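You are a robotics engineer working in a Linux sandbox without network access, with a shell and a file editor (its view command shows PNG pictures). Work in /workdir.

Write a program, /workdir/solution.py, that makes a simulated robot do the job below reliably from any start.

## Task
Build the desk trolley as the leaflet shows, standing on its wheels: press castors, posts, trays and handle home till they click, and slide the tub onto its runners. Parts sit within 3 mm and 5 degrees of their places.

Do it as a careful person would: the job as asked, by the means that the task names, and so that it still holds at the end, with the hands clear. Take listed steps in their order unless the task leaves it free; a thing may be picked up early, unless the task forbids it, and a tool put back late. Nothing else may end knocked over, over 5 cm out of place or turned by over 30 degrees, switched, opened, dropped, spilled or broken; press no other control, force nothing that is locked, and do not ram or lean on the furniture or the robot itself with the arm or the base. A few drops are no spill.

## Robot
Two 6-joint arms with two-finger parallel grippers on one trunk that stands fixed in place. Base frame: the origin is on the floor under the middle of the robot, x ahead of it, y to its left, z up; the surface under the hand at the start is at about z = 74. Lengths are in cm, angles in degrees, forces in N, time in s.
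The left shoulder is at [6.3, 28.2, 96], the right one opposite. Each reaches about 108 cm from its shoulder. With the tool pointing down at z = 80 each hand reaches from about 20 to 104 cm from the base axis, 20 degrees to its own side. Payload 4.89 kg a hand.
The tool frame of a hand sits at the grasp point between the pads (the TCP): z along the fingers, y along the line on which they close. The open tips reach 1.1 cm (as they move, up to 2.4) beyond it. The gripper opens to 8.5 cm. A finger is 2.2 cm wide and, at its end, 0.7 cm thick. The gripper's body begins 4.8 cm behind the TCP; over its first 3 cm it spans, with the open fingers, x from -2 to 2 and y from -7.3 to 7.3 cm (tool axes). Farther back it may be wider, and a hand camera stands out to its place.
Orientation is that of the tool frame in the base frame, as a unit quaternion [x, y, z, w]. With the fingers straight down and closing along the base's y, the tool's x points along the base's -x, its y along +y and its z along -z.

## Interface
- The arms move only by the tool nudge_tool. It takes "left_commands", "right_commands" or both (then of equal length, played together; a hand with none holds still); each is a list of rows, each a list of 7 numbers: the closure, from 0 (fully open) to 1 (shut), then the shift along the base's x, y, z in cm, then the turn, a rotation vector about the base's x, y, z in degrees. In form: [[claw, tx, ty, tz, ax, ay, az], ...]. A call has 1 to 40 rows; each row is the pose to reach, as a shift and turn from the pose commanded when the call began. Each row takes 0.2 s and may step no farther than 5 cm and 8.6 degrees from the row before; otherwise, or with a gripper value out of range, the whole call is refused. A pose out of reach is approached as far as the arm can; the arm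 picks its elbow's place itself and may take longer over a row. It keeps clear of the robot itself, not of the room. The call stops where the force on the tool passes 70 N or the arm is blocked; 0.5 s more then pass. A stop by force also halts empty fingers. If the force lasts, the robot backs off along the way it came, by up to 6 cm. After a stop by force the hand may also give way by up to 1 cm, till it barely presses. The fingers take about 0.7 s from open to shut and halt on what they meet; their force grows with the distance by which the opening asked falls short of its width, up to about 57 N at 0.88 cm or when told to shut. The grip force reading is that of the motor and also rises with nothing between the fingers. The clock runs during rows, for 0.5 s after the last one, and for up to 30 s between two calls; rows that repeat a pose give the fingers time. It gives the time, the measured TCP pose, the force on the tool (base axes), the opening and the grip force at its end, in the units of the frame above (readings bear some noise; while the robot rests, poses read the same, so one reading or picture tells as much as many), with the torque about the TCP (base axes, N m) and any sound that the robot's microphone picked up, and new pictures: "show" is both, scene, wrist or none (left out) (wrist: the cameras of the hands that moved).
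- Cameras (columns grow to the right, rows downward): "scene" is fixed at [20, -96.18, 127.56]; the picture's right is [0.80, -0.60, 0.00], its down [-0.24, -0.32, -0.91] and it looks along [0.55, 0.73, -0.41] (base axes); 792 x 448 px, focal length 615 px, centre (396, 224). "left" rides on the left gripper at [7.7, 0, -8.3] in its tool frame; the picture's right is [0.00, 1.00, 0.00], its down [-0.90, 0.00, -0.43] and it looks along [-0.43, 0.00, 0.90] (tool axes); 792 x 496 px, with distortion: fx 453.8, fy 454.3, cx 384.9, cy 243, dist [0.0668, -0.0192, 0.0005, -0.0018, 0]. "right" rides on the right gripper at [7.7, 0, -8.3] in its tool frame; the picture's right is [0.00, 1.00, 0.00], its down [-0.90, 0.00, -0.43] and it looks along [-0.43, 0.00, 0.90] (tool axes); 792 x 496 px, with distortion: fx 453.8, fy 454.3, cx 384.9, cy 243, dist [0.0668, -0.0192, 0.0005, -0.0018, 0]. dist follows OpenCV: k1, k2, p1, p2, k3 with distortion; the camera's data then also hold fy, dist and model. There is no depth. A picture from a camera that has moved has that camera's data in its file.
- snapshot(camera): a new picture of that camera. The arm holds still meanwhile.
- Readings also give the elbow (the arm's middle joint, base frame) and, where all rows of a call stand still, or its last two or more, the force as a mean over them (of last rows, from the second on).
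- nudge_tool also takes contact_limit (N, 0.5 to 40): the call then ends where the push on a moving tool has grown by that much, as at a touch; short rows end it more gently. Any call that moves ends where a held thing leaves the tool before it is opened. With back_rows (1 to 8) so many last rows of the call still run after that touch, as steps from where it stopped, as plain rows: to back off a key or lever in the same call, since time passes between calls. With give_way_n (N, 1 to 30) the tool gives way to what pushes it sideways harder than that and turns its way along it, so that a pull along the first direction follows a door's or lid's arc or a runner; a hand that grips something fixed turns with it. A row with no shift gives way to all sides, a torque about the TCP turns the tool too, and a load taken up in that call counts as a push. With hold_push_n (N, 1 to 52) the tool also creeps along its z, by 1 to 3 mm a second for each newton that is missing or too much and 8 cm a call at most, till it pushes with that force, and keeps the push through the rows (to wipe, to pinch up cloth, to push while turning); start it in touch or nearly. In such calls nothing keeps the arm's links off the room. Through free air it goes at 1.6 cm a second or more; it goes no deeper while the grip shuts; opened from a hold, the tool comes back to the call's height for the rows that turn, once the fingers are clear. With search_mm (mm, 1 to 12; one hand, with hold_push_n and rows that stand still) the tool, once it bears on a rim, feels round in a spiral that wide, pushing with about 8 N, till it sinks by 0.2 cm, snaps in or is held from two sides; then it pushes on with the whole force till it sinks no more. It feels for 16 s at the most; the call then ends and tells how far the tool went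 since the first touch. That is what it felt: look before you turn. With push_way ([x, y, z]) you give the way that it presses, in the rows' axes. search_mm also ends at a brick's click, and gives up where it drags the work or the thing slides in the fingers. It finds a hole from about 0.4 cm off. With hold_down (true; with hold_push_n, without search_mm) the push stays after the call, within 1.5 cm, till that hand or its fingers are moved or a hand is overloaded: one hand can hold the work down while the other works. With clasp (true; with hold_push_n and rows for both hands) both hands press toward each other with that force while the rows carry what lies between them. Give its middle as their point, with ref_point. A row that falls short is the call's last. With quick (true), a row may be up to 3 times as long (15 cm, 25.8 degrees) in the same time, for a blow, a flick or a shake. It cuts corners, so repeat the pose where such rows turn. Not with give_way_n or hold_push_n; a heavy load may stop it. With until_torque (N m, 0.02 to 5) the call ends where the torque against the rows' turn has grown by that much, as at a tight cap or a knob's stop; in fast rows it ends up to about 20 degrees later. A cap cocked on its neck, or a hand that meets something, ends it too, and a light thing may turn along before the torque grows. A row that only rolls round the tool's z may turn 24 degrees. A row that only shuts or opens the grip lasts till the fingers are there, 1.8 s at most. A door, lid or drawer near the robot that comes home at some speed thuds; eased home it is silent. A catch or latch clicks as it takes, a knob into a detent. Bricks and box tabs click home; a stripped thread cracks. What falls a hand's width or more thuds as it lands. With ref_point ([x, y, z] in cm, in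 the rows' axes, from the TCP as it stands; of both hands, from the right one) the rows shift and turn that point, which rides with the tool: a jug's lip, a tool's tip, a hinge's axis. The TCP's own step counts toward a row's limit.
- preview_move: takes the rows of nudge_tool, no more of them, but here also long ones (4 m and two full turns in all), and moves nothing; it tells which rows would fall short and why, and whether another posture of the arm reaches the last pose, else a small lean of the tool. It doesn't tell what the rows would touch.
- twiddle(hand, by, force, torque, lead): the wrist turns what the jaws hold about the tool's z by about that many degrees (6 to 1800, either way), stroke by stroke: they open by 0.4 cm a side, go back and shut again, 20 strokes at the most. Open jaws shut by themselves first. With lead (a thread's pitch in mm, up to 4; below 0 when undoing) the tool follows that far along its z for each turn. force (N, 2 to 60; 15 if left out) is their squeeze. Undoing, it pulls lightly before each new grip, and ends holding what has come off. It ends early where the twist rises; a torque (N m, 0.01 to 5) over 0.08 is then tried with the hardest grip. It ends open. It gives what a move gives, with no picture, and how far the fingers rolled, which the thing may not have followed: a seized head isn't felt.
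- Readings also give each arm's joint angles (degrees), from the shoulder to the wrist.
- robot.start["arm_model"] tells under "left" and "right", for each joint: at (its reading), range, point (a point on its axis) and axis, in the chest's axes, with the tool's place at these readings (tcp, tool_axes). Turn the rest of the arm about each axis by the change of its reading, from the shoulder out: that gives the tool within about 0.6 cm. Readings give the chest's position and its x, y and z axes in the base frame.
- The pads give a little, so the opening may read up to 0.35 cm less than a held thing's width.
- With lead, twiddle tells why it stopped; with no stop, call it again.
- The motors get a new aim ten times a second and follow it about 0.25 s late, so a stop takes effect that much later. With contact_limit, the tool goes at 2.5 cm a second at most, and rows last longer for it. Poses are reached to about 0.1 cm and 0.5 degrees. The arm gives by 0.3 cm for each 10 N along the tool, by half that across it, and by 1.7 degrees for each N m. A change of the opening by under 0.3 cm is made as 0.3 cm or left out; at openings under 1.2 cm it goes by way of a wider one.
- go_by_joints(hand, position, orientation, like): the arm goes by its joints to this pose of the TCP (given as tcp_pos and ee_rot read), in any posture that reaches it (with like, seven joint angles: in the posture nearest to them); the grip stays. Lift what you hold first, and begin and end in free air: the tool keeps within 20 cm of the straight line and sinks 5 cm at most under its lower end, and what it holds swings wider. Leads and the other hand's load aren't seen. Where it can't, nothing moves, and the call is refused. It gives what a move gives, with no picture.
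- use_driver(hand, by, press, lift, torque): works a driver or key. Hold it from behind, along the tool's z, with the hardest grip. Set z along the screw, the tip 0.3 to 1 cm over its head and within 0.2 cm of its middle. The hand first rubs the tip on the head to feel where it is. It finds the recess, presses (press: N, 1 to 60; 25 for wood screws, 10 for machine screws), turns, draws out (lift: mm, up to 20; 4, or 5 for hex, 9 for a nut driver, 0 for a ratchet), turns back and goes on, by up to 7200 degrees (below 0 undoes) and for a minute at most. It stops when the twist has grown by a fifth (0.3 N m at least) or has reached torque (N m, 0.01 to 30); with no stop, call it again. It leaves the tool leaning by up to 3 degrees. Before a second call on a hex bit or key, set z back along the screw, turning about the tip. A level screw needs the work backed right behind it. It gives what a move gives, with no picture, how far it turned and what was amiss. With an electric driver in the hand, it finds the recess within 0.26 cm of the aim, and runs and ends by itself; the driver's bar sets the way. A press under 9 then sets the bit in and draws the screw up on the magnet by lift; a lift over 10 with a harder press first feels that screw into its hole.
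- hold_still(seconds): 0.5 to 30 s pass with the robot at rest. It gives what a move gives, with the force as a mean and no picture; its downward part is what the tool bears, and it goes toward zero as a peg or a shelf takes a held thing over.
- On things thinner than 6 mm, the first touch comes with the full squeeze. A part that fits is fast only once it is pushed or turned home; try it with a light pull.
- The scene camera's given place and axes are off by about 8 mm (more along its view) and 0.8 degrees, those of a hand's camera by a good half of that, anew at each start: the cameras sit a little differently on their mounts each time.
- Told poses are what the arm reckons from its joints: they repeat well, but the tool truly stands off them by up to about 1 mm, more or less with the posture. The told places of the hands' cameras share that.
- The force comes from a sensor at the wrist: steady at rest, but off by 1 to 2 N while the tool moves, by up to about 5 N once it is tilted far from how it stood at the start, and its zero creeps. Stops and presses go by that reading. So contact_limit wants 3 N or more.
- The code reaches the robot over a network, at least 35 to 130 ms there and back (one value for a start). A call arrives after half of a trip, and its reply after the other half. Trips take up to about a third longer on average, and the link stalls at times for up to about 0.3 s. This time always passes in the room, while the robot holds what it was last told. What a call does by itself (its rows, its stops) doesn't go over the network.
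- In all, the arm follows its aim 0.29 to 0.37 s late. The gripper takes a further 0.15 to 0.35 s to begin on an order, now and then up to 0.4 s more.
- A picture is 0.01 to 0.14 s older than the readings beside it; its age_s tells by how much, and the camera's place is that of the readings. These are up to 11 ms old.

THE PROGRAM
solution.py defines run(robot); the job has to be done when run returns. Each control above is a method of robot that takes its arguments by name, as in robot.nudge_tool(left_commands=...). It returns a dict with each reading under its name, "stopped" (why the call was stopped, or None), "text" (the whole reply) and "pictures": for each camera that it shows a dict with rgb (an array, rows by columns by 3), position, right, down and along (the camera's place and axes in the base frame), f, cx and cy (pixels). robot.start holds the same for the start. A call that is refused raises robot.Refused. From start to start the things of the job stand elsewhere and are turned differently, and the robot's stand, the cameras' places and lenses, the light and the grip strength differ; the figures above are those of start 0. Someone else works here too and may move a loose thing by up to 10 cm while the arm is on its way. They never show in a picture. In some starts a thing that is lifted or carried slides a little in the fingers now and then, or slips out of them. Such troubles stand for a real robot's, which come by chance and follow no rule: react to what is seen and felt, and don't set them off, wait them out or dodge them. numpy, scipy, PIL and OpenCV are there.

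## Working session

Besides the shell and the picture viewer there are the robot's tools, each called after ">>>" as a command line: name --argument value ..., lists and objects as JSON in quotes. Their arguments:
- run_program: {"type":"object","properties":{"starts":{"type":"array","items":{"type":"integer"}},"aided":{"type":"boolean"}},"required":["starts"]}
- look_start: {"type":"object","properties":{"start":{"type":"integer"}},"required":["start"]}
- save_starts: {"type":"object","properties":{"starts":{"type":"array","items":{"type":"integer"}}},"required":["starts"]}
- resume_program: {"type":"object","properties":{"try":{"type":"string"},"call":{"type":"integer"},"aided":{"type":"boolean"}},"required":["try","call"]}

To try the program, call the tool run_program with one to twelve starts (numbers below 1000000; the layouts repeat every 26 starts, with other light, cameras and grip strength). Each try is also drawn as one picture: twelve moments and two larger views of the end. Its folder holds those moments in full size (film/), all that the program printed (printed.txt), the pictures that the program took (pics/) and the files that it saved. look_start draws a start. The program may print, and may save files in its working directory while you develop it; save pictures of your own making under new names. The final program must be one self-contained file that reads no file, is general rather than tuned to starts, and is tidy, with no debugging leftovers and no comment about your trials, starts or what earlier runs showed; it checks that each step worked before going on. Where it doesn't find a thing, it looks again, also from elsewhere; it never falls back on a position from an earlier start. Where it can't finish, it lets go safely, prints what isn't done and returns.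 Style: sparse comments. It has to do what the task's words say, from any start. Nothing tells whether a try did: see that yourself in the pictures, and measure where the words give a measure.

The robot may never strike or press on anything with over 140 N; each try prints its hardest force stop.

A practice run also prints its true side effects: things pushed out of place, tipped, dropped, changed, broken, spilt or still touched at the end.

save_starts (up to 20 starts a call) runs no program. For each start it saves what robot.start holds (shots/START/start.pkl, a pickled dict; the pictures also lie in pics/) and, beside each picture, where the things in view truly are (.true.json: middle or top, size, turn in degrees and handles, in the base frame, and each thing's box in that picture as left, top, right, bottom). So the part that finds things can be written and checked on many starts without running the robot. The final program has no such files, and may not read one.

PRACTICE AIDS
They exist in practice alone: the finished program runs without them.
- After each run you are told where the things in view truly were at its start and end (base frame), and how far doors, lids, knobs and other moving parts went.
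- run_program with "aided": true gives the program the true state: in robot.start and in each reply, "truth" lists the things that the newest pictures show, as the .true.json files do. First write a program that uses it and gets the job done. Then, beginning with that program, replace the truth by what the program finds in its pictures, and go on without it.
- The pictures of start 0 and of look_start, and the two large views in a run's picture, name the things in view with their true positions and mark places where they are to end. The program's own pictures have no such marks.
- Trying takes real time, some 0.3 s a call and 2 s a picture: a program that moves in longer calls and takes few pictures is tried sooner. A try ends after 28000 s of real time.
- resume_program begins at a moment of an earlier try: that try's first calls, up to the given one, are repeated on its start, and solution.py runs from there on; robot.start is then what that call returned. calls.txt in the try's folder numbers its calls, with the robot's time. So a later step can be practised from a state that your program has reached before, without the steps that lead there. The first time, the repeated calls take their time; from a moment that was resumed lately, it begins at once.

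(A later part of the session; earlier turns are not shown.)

```bash
cd /workdir; wc -l src/*; ls runs | tail -20
```

```text
   109 src/a_geom.py
   141 src/b_shape.py
    90 src/c_kin.py
   270 src/d_vision.py
   154 src/e_parts.py
   272 src/f_robot.py
   373 src/g_find.py
   228 src/h_look.py
   299 src/i_grasp.py
   487 src/j_job.py
  2423 total
047_start21
047_start25
047_start4
047_start5
047_start8
047_start9
048_start4
049_start105
049_start106
049_start107
049_start108
049_start110
049_start111
049_start113
049_start114
049_start118
049_start119
049_start123
049_start128
050_start111
```

```bash
cd /workdir; cat src/a_geom.py src/b_shape.py src/c_kin.py src/d_vision.py
```

```text
"""Builds the desk trolley: castors, posts, shelf, posts, top, handle, tub."""
import collections
import contextlib
import copy
import functools
import heapq
import itertools
import math

import cv2
import numpy as np
from scipy.ndimage import gaussian_filter
from scipy.spatial.transform import Rotation

HANDS = ("left", "right")
X, Y, Z = np.eye(3)
DOWN = np.diag([-1.0, 1.0, -1.0])
MIRROR = np.diag([1.0, -1.0, 1.0])
TABLE = 74.0


class Trouble(Exception):
    """A step could not be done."""


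# ---------------------------------------------------------------- geometry

def unit(v):
    v = np.asarray(v, float)
    return v / np.maximum(np.linalg.norm(v, axis=-1, keepdims=True), 1e-12)


def turn(axis, degrees):
    return cv2.Rodrigues(unit(axis) * np.radians(degrees))[0]


def turn_vector(R):
    return np.degrees(Rotation.from_matrix(R).as_rotvec())


def angle(a, b):
    return np.degrees(np.arccos(np.clip(unit(a) @ unit(b), -1, 1)))


def heading(v):
    return np.degrees(np.arctan2(v[1], v[0]))


def wrap(degrees, period=360):
    return (degrees + period / 2) % period - period / 2


def pose(R=None, p=(0, 0, 0)):
    T = np.eye(4)
    T[:3, 3] = p
    if R is not None:
        T[:3, :3] = R
    return T


def flat(x, y, z, yaw):
    return pose(turn(Z, yaw), (x, y, z))


def inv(T):
    return pose(T[:3, :3].T, -T[:3, :3].T @ T[:3, 3])


def apply(T, P):
    return np.asarray(P, float) @ T[:3, :3].T + T[:3, 3]


def shifted(T, d):
    return pose(T[:3, :3], T[:3, 3] + d)


def swung(T, R, about):
    return pose(R @ T[:3, :3], R @ (T[:3, 3] - about) + about)


def frame(z, y):
    """Axes with the given z, and y as near as can be to the given one."""
    z = unit(z)
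    x = unit(np.cross(y, z))
    return np.column_stack([x, np.cross(z, x), z])


def across(axis):
    return frame(axis, X if abs(unit(axis)[0]) < 0.8 else Y)


def align(a, b):
    """The least turn that takes direction a to b."""
    axis = np.cross(unit(a), unit(b))
    return turn(axis if np.linalg.norm(axis) > 1e-9 else across(a)[:, 0], angle(a, b))


def apart(A, B):
    cos = (np.trace(A[:3, :3].T @ B[:3, :3]) - 1) / 2
    return np.linalg.norm(A[:3, 3] - B[:3, 3]), np.degrees(np.arccos(np.clip(cos, -1, 1)))



def straight(A, B, step):
    """Poses from after A up to B."""
    far, bent = apart(A, B)
    swing = np.radians(turn_vector(B[:3, :3] @ A[:3, :3].T))
    n = int(max(1, np.ceil(far / step), np.ceil(bent / 3)))
    return [pose(cv2.Rodrigues(t * swing)[0] @ A[:3, :3], A[:3, 3] + t * (B[:3, 3] - A[:3, 3])) for t in np.arange(1, n + 1) / n]

# ---------------------------------------------------------------- shapes

def portions(counts):
    """For items cut into so many pieces: each piece's item, and its middle from 0 to 1."""
    counts = counts.astype(int)
    k = np.repeat(np.arange(len(counts)), counts)
    return k, ((np.arange(len(k)) - (np.cumsum(counts) - counts)[k] + 0.5) / counts[k])[:, None]


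class Shape:
    """A union of boxes and rods, with the edges that a camera sees of it."""

    def __init__(self):
        self.boxes, self.rods, self.lines, self.rings, self.tubes = [], [], [], [], []

    def box(self, lo, hi, edges=1.0):
        lo, hi = np.minimum(lo, hi).astype(float), np.maximum(lo, hi).astype(float)
        self.boxes.append(((lo + hi) / 2, (hi - lo) / 2))
        corners = np.array(list(itertools.product(*zip(lo, hi))))
        if edges:
            for i, j in itertools.combinations(range(8), 2):
                if i ^ j in (1, 2, 4):
                    self.line(corners[i], corners[j], edges)
        return self

    def rod(self, a, b, r, edges=1.0, caps=(1.0, 1.0), r_end=None):
        a, b = np.array(a, float), np.array(b, float)
        r_end = r if r_end is None else r_end
        self.rods.append((a, b, min(r, r_end)))
        if edges:
            self.tubes.append((a, b, r, r_end, edges))
        for centre, radius, weight in ((a, r, caps[0]), (b, r_end, caps[1])):
            if weight:
                self.ring(centre, b - a, radius, weight)
        return self

    def rounded(self, a, b, inward, r, weight=0.2):
        """An edge from a to b that is rounded off; inward is the sum of its faces' inward normals."""
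        self.tubes.append((a + r * inward, b + r * inward, r, r, 1.0))
        return self.line(a + 0.3 * r * inward, b + 0.3 * r * inward, weight)

    def line(self, a, b, weight=1.0):
        self.lines.append((np.array(a, float), np.array(b, float), weight))
        return self

    def ring(self, centre, axis, r, weight=1.0):
        self.rings.append((np.array(centre, float), across(axis), r, weight))
        return self

    def add(self, other, by):
        self.boxes += [(centre + by, half) for centre, half in other.boxes]
        self.rings += [(centre + by, *rest) for centre, *rest in other.rings]
        for kind in ("rods", "lines", "tubes"):
            getattr(self, kind).extend((a + by, b + by, *rest) for a, b, *rest in getattr(other, kind))
        return self

    def bounds(self, R=np.eye(3)):
        ends = [R @ centre + k * np.abs(R) @ half for centre, half in self.boxes for k in (-1, 1)]
        for a, b, r in self.rods:
            ends += [R @ p + k * r * np.sqrt(1.0001 - (R @ unit(b - a)) ** 2) for p in (a, b) for k in (-1, 1)]
        return np.min(ends, 0), np.max(ends, 0)

    def balls(self, least=0.3):
        """Rows of x, y, z, radius that together fill the shape."""
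        found = []
        for centre, half in self.boxes:
            r = max(half.min(), least)
            inner = np.maximum(half - r, 0)
            grid = [np.linspace(-h, h, 1 + int(np.ceil(1.3 * h / r))) for h in inner]
            found += [(*(centre + p), r) for p in itertools.product(*grid)]
        for a, b, r in self.rods:
            length = np.linalg.norm(b - a)
            inner = max(length / 2 - 0.7 * r, 0)
            found += [(*((a + b) / 2 + t * unit(b - a)), r) for t in np.linspace(-inner, inner, 1 + int(np.ceil(2 * inner / r)))]
        return np.array(found)

    def edges(self, eye, step):
        """Points, tangents and weights of the edges that are in sight from eye."""
        found = []
        lines = [np.array(k) for k in zip(*self.lines)] or [np.zeros((0, 3)), np.zeros((0, 3)), np.zeros(0)]
        if self.tubes:
            a, b, ra, rb, weight = (np.array(k) for k in zip(*self.tubes))
            axis = unit(b - a)
            up = ((eye - a) * axis).sum(1)
            off = eye - a - axis * up[:, None]
            cos = ((ra + (rb - ra) * up / np.linalg.norm(b - a, axis=1)) / (np.linalg.norm(off, axis=1) + 1e-9))[:, None]
            for side in (-1, 1):
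                n = unit(off) * cos + side * np.cross(axis, unit(off)) * np.sqrt(np.maximum(1 - cos * cos, 0))
                new = a + ra[:, None] * n, b + rb[:, None] * n, weight
                lines = [np.concatenate([old, k[np.abs(cos[:, 0]) < 0.95]]) for old, k in zip(lines, new)]
        a, b, weight = lines
        k, t = portions(np.maximum(1, np.linalg.norm(b - a, axis=1) / step))
        found.append((a[k] + (b - a)[k] * t, unit(b - a)[k], weight[k]))
        if self.rings:
            centre, R, r, weight = (np.array(k) for k in zip(*self.rings))
            k, t = portions(np.maximum(14, 2 * np.pi * r / step))
            cos, sin = np.cos(2 * np.pi * t), np.sin(2 * np.pi * t)
            found.append((centre[k] + r[k, None] * (cos * R[k, :, 0] + sin * R[k, :, 1]),
                          cos * R[k, :, 1] - sin * R[k, :, 0], weight[k]))
        P, along, weight = (np.concatenate(k) for k in zip(*found))
        seen = ~self.hides(eye, P + 0.04 * unit(eye - P), -0.02)
        return P[seen], along[seen], weight[seen]

    def hides(self, eye, P, grow=0.0):
        """Whether the shape lies between eye and each point."""
        D = np.ascontiguousarray((P - eye).T) + 1e-9
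        hit = np.zeros(len(P), bool)
        for centre, half in self.boxes:
            t0, t1 = (centre - half - grow - eye)[:, None] / D, (centre + half + grow - eye)[:, None] / D
            enter, leave = np.minimum(t0, t1).max(0), np.maximum(t0, t1).min(0)
            hit |= (enter < leave) & (enter < 1) & (leave > 0)
        squares = (D * D).sum(0)
        for a, b, r in self.rods:
            length, o = math.dist(a, b), eye - a
            axis = (b - a) / length
            da, oa = axis @ D + 1e-12, o @ axis
            A, B = squares - da * da + 1e-9, o @ D - oa * da
            disc = B * B - A * (o @ o - oa * oa - (r + grow) ** 2)
            near = np.nonzero(disc > 0)[0]
            if len(near):
                A, B, da, root = A[near], B[near], da[near], np.sqrt(disc[near])
                t0, t1 = (-grow - oa) / da, (length + grow - oa) / da
                enter = np.maximum((-B - root) / A, np.minimum(t0, t1))
                leave = np.minimum((-B + root) / A, np.maximum(t0, t1))
                hit[near] |= (enter < leave) & (enter < 1) & (leave > 0)
        return hit

    def distance(self, P):
        """Signed distance of each point from the shape."""
        best = np.full(len(P), np.inf)
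        parts = [np.abs(P - centre) - half for centre, half in self.boxes]
        for a, b, r in self.rods:
            length, axis = np.linalg.norm(b - a), unit(b - a)
            h = (P - a) @ axis
            radial = np.linalg.norm(P - a - h[:, None] * axis, axis=1)
            parts.append(np.column_stack([radial - r, np.abs(h - length / 2) - length / 2]))
        for q in parts:
            best = np.minimum(best, np.linalg.norm(np.maximum(q, 0), axis=1) + np.minimum(q.max(1), 0))
        return best

# ---------------------------------------------------------------- the arms' joints

SHOULDER = np.array([6.0, -42.0, 96.0])
UPPER_ARM, FOREARM, WRIST_SIDE, WRIST_LINK, TOOL_LENGTH = 42.5, 39.2, 13.4, 10.0, 24.2
JOINT_LOW = np.array([-165, -90, 14, -61, 12, -171.0])
JOINT_HIGH = np.array([165, 107, 159, 269, 155, 171.0])
LENS = pose(turn(Y, -25.4) @ turn(Z, 90), (7.68, 0, -8.29))


def mirrored(side, T):
    """The left arm is the right one's mirror image."""
    M = pose(MIRROR)
    return M @ T @ M if side > 0 else np.asarray(T)


def turns(k, degrees):
    c, s = np.cos(np.radians(degrees)), np.sin(np.radians(degrees))
    R = np.tile(np.eye(3), (len(c), 1, 1))
    i, j = (k + 1) % 3, (k + 2) % 3
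    R[:, i, i], R[:, i, j], R[:, j, i], R[:, j, j] = c, -s, s, c
    return R


def joints(side, poses):
    """Joint angles for tool poses; a pose out of reach gives the stretched arm."""
    T = mirrored(side, np.asarray(poses))
    w = T[:, :3, 3] - TOOL_LENGTH * T[:, :3, 2] - SHOULDER
    rho = np.maximum(np.hypot(w[:, 0], w[:, 1]), WRIST_SIDE + 0.1)
    pan = np.degrees(np.arctan2(w[:, 1], w[:, 0]) - np.arcsin(WRIST_SIDE / rho))
    M = turns(2, -pan) @ T[:, :3, :3] @ DOWN
    pitch = np.arctan2(M[:, 0, 2], M[:, 2, 2])
    r = np.sqrt(rho ** 2 - WRIST_SIDE ** 2) - WRIST_LINK * np.cos(pitch)
    z = w[:, 2] + WRIST_LINK * np.sin(pitch)
    elbow = np.arccos(np.clip((r * r + z * z - UPPER_ARM ** 2 - FOREARM ** 2) / (2 * UPPER_ARM * FOREARM), -1, 1))
    lift = np.arctan2(r, z) - np.arctan2(FOREARM * np.sin(elbow), UPPER_ARM + FOREARM * np.cos(elbow))
    rest = [lift, elbow, lift + elbow - pitch, np.arccos(np.clip(-M[:, 1, 2], -1, 1)),
            -np.arctan2(M[:, 1, 0], M[:, 1, 1])]
    return np.column_stack([pan, np.degrees(rest).T])


def leeway(q):
    """Degrees to the nearest joint limit; below 0 where the pose can't be had."""
    return np.minimum(q - JOINT_LOW, JOINT_HIGH - q).min(-1)


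def skeleton(side, q):
    """Tool poses, and the corners of the arm from the shoulder to the wrist, for joint angles."""
    a, b = np.radians(q[:, 1]), np.radians(q[:, 1] + q[:, 2])
    pan, pitch = turns(2, q[:, 0]), turns(1, q[:, 1] + q[:, 2] - q[:, 3])
    elbow = UPPER_ARM * np.column_stack([np.sin(a), 0 * a, np.cos(a)])
    end = elbow + FOREARM * np.column_stack([np.sin(b), 0 * b, np.cos(b)])
    side_step = WRIST_SIDE * Y
    points = np.stack([0 * elbow + side_step, elbow + side_step, elbow, end, end + side_step,
                       end + side_step + WRIST_LINK * pitch[:, :, 0]], 1)
    points = points @ pan.transpose(0, 2, 1) + SHOULDER
    T = np.tile(np.eye(4), (len(q), 1, 1))
    T[:, :3, :3] = pan @ pitch @ turns(0, 90 - q[:, 4]) @ DOWN @ turns(2, q[:, 5])
    T[:, :3, 3] = points[:, -1] + TOOL_LENGTH * T[:, :3, 2]
    return mirrored(side, T), points * (1, -side, 1)


def course(side, A, B, step):
    """Poses on a straight line from A to B, turning the way that the joints allow."""
    qa, qb = joints(side, [A, B])
    far, bent = apart(A, B)
    plain = bent < 25 and abs(qb[5] - qa[5]) < 120
    n = int(max(1, np.ceil(far / step), np.ceil(bent / 6.5)))
    while True:
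        t = np.linspace(0, 1, n + 1)[:, None]
        T = skeleton(side, qa + (qb - qa) * t)[0]
        if plain:
            T[:, :3, :3] = Rotation.from_rotvec(t * np.radians(turn_vector(B[:3, :3] @ A[:3, :3].T))).as_matrix() @ A[:3, :3]
        T[:, :3, 3] = A[:3, 3] + (B[:3, 3] - A[:3, 3]) * t
        T[0], T[-1] = A, B
        worst = max(apart(*pair)[1] for pair in zip(T, T[1:]))
        if worst < 7:
            return T[1:]
        n = int(np.ceil(n * worst / 6.5))


def leaning(yaw, lean=0.0):
    """Tool axes with the fingers down, then leant toward yaw; the camera is on the other side."""
    return turn(Z, yaw) @ turn(Y, -lean) @ DOWN


def sighting(point, distance, yaw, pitch, roll=0.0):
    """The tool pose whose camera has the point in view, clear of the fingers."""
    axes = turn(Z, yaw) @ turn(Y, -pitch) @ turn(Z, roll)
    R = axes @ turn(Y, 25.4 - 5) @ DOWN
    return pose(R, point + axes[:, 2] * distance - R @ LENS[:3, 3])

# ---------------------------------------------------------------- pictures

OTHER, BLUE, CREAM, WOOD, BLACK, GREY, HIDDEN = range(7)


class Camera:
    """What is known of one hand camera: its error on the mount, and its colour cast."""

    def __init__(self):
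        self.error = np.eye(4)
        self.cast = None


def told_pose(picture):
    U, _, Vt = np.linalg.svd(np.column_stack([picture[k] for k in ("right", "down", "along")]))
    return pose(U @ Vt, picture["position"])


class View:
    """One picture, with what hides parts of it as (shape, pose) pairs."""

    def __init__(self, picture, camera, screens=()):
        self.camera, self.screens = camera, list(screens)
        self.told = told_pose(picture)
        self.f = np.array([picture["f"], picture.get("fy", picture["f"])])
        self.centre = np.array([picture["cx"], picture["cy"]])
        self.dist = np.array(picture.get("dist", np.zeros(5)), float)
        rgb = np.asarray(picture["rgb"], np.float32)
        self.size = np.array(rgb.shape[1::-1])
        self.image = cv2.GaussianBlur(rgb, (0, 0), 0.7)
        self.label = self._classify(cv2.GaussianBlur(rgb, (0, 0), 1.0))
        self._masks, self._shown = {}, (None, None)

    def _classify(self, rgb):
        r, g, b = np.moveaxis(np.log(rgb + 4), 2, 0)
        warm, green, light = r - b, g - (r + b) / 2, rgb.mean(2)
        table = (warm < -0.35) & (np.abs(green) < 0.18) & (light > 35)
        if table.mean() > 0.08:
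            self.camera.cast = np.median(warm[table]) + 0.63, np.median(green[table]) - 0.04
        cast = self.camera.cast or (0.0, 0.0)
        warm, green = warm - cast[0], green - cast[1]
        level = np.median(light[table]) if table.mean() > 0.08 else np.percentile(light, 60)
        label = np.full(light.shape, OTHER, np.uint8)
        plain = np.abs(green - 0.05) < 0.2
        label[plain & (np.abs(warm) < 0.33)] = GREY
        label[plain & (warm < -0.3)] = BLUE
        label[(warm > 0.1) & (warm < 0.62) & (green > 0.19 * warm) & (green < 0.3)] = CREAM
        label[(warm > 0.42) & (green <= 0.19 * warm) & (green > -0.1)] = WOOD
        label[(light < 0.62 * level) & (np.abs(warm + 0.02) < 0.26) & (np.abs(green) < 0.11)] = BLACK
        return label

    @property
    def T(self):
        return self.told @ self.camera.error

    @property
    def eye(self):
        return self.T[:3, 3]

    def mask(self, colours):
        if colours not in self._masks:
            doubtful = 0.5 * (self.label == GREY) * (CREAM in colours)
            mask = np.maximum(np.isin(self.label, colours), doubtful).astype(np.float32)
            self._masks[colours] = cv2.GaussianBlur(mask, (0, 0), 1.2)
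        return self._masks[colours]

    def project(self, P):
        back = inv(self.T).astype(P.dtype)
        x, y, depth = back[:3, :3] @ P.T + back[:3, 3:]
        depth = np.maximum(depth, 1e-3)
        x, y = (x / depth).clip(-1.5, 1.5), (y / depth).clip(-1.5, 1.5)
        r2 = x * x + y * y
        (k1, k2, p1, p2, k3), (fx, fy), (cx, cy) = self.dist.tolist(), self.f.tolist(), self.centre.tolist()
        near = np.minimum(r2, 1.6)
        gain = 1 + near * (k1 + near * (k2 + near * k3)) + 2 * p1 * y + 2 * p2 * x
        return np.column_stack([(x * gain + p2 * r2) * fx + cx, (y * gain + p1 * r2) * fy + cy])

    def rays(self, uv):
        K = np.array([[self.f[0], 0, self.centre[0]], [0, self.f[1], self.centre[1]], [0, 0, 1]])
        xy = cv2.undistortPoints(np.array(uv, float).reshape(-1, 1, 2), K, self.dist).reshape(-1, 2)
        return np.column_stack([xy, np.ones(len(xy))]) @ self.T[:3, :3].T

    def on_plane(self, uv, z):
        d = self.rays(uv)
        return self.eye + d * ((z - self.eye[2]) / d[:, 2:])

    def within(self, uv, margin=3):
        u, v = uv.T
        return (u > margin) & (v > margin) & (u < self.size[0] - 1 - margin) & (v < self.size[1] - 1 - margin)

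    def shown(self):
        """The labels, with the hands blanked out."""
        if self._shown[0] is not self.camera.error:
            w, h = self.size // 8
            ends = self.eye + 70 * self.rays(np.mgrid[:h, :w][::-1].reshape(2, -1).T * 8 + 3.5)
            hidden = np.zeros(len(ends), bool)
            for shape, T in self.screens:
                hidden |= shape.hides(apply(inv(T), self.eye), apply(inv(T), ends), 0.3)
            hidden = np.kron(hidden.reshape(h, w), np.ones((8, 8), bool))
            label = self.label.copy()
            label[:8 * h, :8 * w][hidden] = HIDDEN
            self._shown = self.camera.error, label
        return self._shown[1]

    def sees(self, P, others=()):
        seen = self.within(self.project(P))
        for shape, T in self.screens + list(others):
            back = inv(T)
            seen[seen] = ~shape.hides(apply(back, self.eye), apply(back, P[seen]))
        return seen


def sample(image, uv):
    shape = uv.shape[:-1]
    uv = uv.reshape(-1, 2).astype(np.float32)
    uv = np.concatenate([uv, np.zeros((-len(uv) % 1000 or 1000 * (len(uv) == 0), 2), np.float32)])
    out = cv2.remap(image, uv.reshape(-1, 1000, 2), None, cv2.INTER_LINEAR, borderMode=cv2.BORDER_REPLICATE)
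    return out.reshape(len(uv), -1)[:int(np.prod(shape))].reshape(shape + image.shape[2:])


def match_edges(view, shape, T, reach, colours=None, others=()):
    """Pairs the shape's edges with the picture's. With colours, only its outline against that mask."""
    eye = apply(inv(T), view.eye)
    P, along, weight = shape.edges(eye, max(0.12, np.linalg.norm(eye) / 90))
    seen = view.sees(apply(T, P), others)
    P, along, weight = P[seen], along[seen], weight[seen]
    side = unit(np.cross(along, P - eye))
    if colours:
        near = [shape.hides(eye, eye + 3 * (P + 0.12 * k * side - eye)) for k in (-1, 1)]
        side = side * np.where(near[0], 1, -1)[:, None]
        P, along, side, weight = (k[near[0] != near[1]] for k in (P, along, side, np.ones(len(P))))
    W = apply(T, P)
    uv = view.project(W)
    tangent = unit(view.project(apply(T, P + 0.01 * along)) - uv)
    normal = tangent[:, ::-1] * (1, -1)
    normal *= np.where(((view.project(apply(T, P + 0.01 * side)) - uv) * normal).sum(1) < 0, -1, 1)[:, None]
    s = np.arange(-reach - 1.5, reach + 1.75, 0.5)
    spots = uv[:, None] + s[:, None] * normal[:, None]
    image = view.mask(colours) if colours else view.image
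    profile = sum(sample(image, spots + k * tangent[:, None]) for k in (-1.3, 0, 1.3)) / 3
    slope = profile[:, :-4] - profile[:, 4:]
    if colours:
        slope = slope / 0.2
    else:
        slope = np.linalg.norm(slope, axis=2) / (4 + 0.03 * profile[:, 2:-2].mean(2))
    s = s[3:-3]
    before, peak, after = slope[:, :-2], slope[:, 1:-1], slope[:, 2:]
    score = np.where((peak >= before) & (peak > after) & (peak > 1), np.sqrt(np.clip(peak, 0, 8)), 0)
    best = (score * np.exp(-0.7 * (s / reach) ** 2)).argmax(1)
    pick = np.arange(len(P)), best
    found = score[pick] > 0
    offset = s[best] + 0.25 * (after - before)[pick] / np.maximum((2 * peak - before - after)[pick], 1e-6)
    strength = np.where(found, np.clip(peak[pick] / 3, 0, 1), 0)
    return P, normal, (uv * normal).sum(1) + np.where(found, offset, 0), weight, strength


class Fit:
    """A shape whose pose is sought. spread holds its leeway: shifts (cm), then turns (degrees), in axes."""

    def __init__(self, shape, T, spread, colours=(CREAM,), axes=None, pivot=(0, 0, 0)):
        self.shape, self.T, self.colours, self.pivot = shape, T.copy(), colours, np.array(pivot, float)
        axes = np.eye(3) if axes is None else axes
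        scale = np.concatenate([spread[:3], np.radians(spread[3:])])
        self.basis = np.kron(np.eye(2), axes) * scale
        self.gone = np.zeros(6)
        self.score = self.evidence = 0.0

    def at(self, T):
        fit = copy.copy(self)
        fit.T, fit.gone = T, np.zeros(6)
        return fit

    def step(self, x):
        move = self.basis @ x
        self.T = shifted(swung(self.T, cv2.Rodrigues(move[3:])[0], apply(self.T, self.pivot)), move[:3])
        self.gone += x


COARSE = ((16, True), (10, True), (6, True), (4, False), (3, False), (2, False), (2, False))
FINE = COARSE[3:]
CLOSE = ((6, False),) + FINE
SCORE = lambda fit: fit.score


def adjust(views, fits, plan=COARSE, cameras=(), others=()):
    """Moves the fits, and the given cameras on their mounts, till the edges agree with the views."""
    bodies = list(fits) + list(cameras)
    n = 6 * len(bodies)
    for reach, outline in plan:
        pairs = []
        for view in views:
            for k, fit in enumerate(fits):
                if view in getattr(fit, "views", views):
                    rest = list(others) + [(f.shape, f.T) for f in fits if f is not fit and view in getattr(f, "views", views)]
                    pairs.append((view, k) + match_edges(view, fit.shape, fit.T, reach,
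                                                         fit.colours if outline else None, rest))
        for sweep in range(3):
            H = np.eye(n)
            g = -np.concatenate([b.gone for b in bodies])
            tally = np.zeros((len(fits), 2))
            for view, k, P, normal, target, weight, strength in pairs:
                fit, R = fits[k], view.T[:3, :3]
                W = apply(fit.T, P)
                miss = target - (view.project(W) * normal).sum(1)
                Q = (W - view.eye) @ R
                dQ = normal * view.f / Q[:, 2:]
                dQ = np.column_stack([dQ, -(dQ * Q[:, :2]).sum(1) / Q[:, 2]])
                dW = dQ @ R.T
                J = np.zeros((len(P), n))
                J[:, 6 * k:6 * k + 6] = np.hstack([dW, np.cross(W - apply(fit.T, fit.pivot), dW)]) @ fit.basis
                for j, mount in enumerate(cameras, len(fits)):
                    if mount.camera is view.camera:
                        J[:, 6 * j:6 * j + 6] = -np.hstack([dQ, np.cross(Q, dQ)]) @ mount.basis
                width = max(0.7, reach * 0.4 / (1 + 0.5 * sweep))
                w = weight * strength / (1 + (miss / width) ** 2) ** 2 / (2.0 * width) ** 2
                H += J.T @ (J * w[:, None])
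                g += J.T @ (w * miss)
                tally[k] += (weight * (strength > 0) * np.exp(-(miss / 1.5) ** 2)).sum(), weight.sum()
            x = np.linalg.solve(H, g)
            for j, body in enumerate(bodies):
                body.step(x[6 * j:6 * j + 6])
    for fit, (agreeing, total) in zip(fits, tally):
        fit.score, fit.evidence = agreeing / (total + 5), (agreeing - 0.45 * total) / len(views)
    return fits[0]


def jogged(fit):
    """Poses a little to each side, along the two axes that the fit is most free in."""
    ways = sorted(fit.basis[:3, :3].T, key=np.linalg.norm)[1:]
    return [shifted(fit.T, k * min(0.3, 0.7 * np.linalg.norm(way)) * unit(way)) for way in ways for k in (-1, 1)]


def refit(views, fit, others=(), plan=COARSE, starts=jogged):
    """The best fit from several starts, since edges that run side by side can mislead one."""
    tried = lambda T, plan: adjust(views, [fit.at(T)], plan, others=others)
    best = max(tried(fit.T, plan), tried(fit.T, CLOSE), key=SCORE)
    for _ in range(2):
        before = best
        if best.score > 0.2 and (best.score < 0.78 or starts is not jogged):
            best = max([best] + [tried(T, FINE) for T in starts(best)], key=SCORE)
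        if best.score < before.score + 0.02:
            break
    return best


def register(views, fits, others=(), pinned=1, starts=jogged):
    """Fits a part and the trolley to each other. All but the first views may shift a little, as the arms' readings do."""
    part, trolley = fits
    part = refit(views, part, [*others, (trolley.shape, trolley.T)], starts=starts)
    trolley = refit(views, trolley, [*others, (part.shape, part.T)])
    fits = [fit.at(fit.T) for fit in (part, trolley)]
    for view in views[pinned:]:
        view.camera = copy.copy(view.camera)
    adjust(views, fits, FINE, [Mount(view.camera, (0.2, 0.2, 0.2), 0.2) for view in views[pinned:]], others)
    return fits


class Mount:
    """A camera's place on its mount, as something to adjust."""

    def __init__(self, camera, shifts=(0.6, 0.6, 1.0), degrees=0.7):
        self.camera = camera
        self.basis = np.diag([*shifts] + [np.radians(degrees)] * 3)
        self.gone = np.zeros(6)

    def step(self, x):
        move = self.basis @ x
        self.camera.error = self.camera.error @ pose(cv2.Rodrigues(move[3:])[0], move[:3])
        self.gone += x
```

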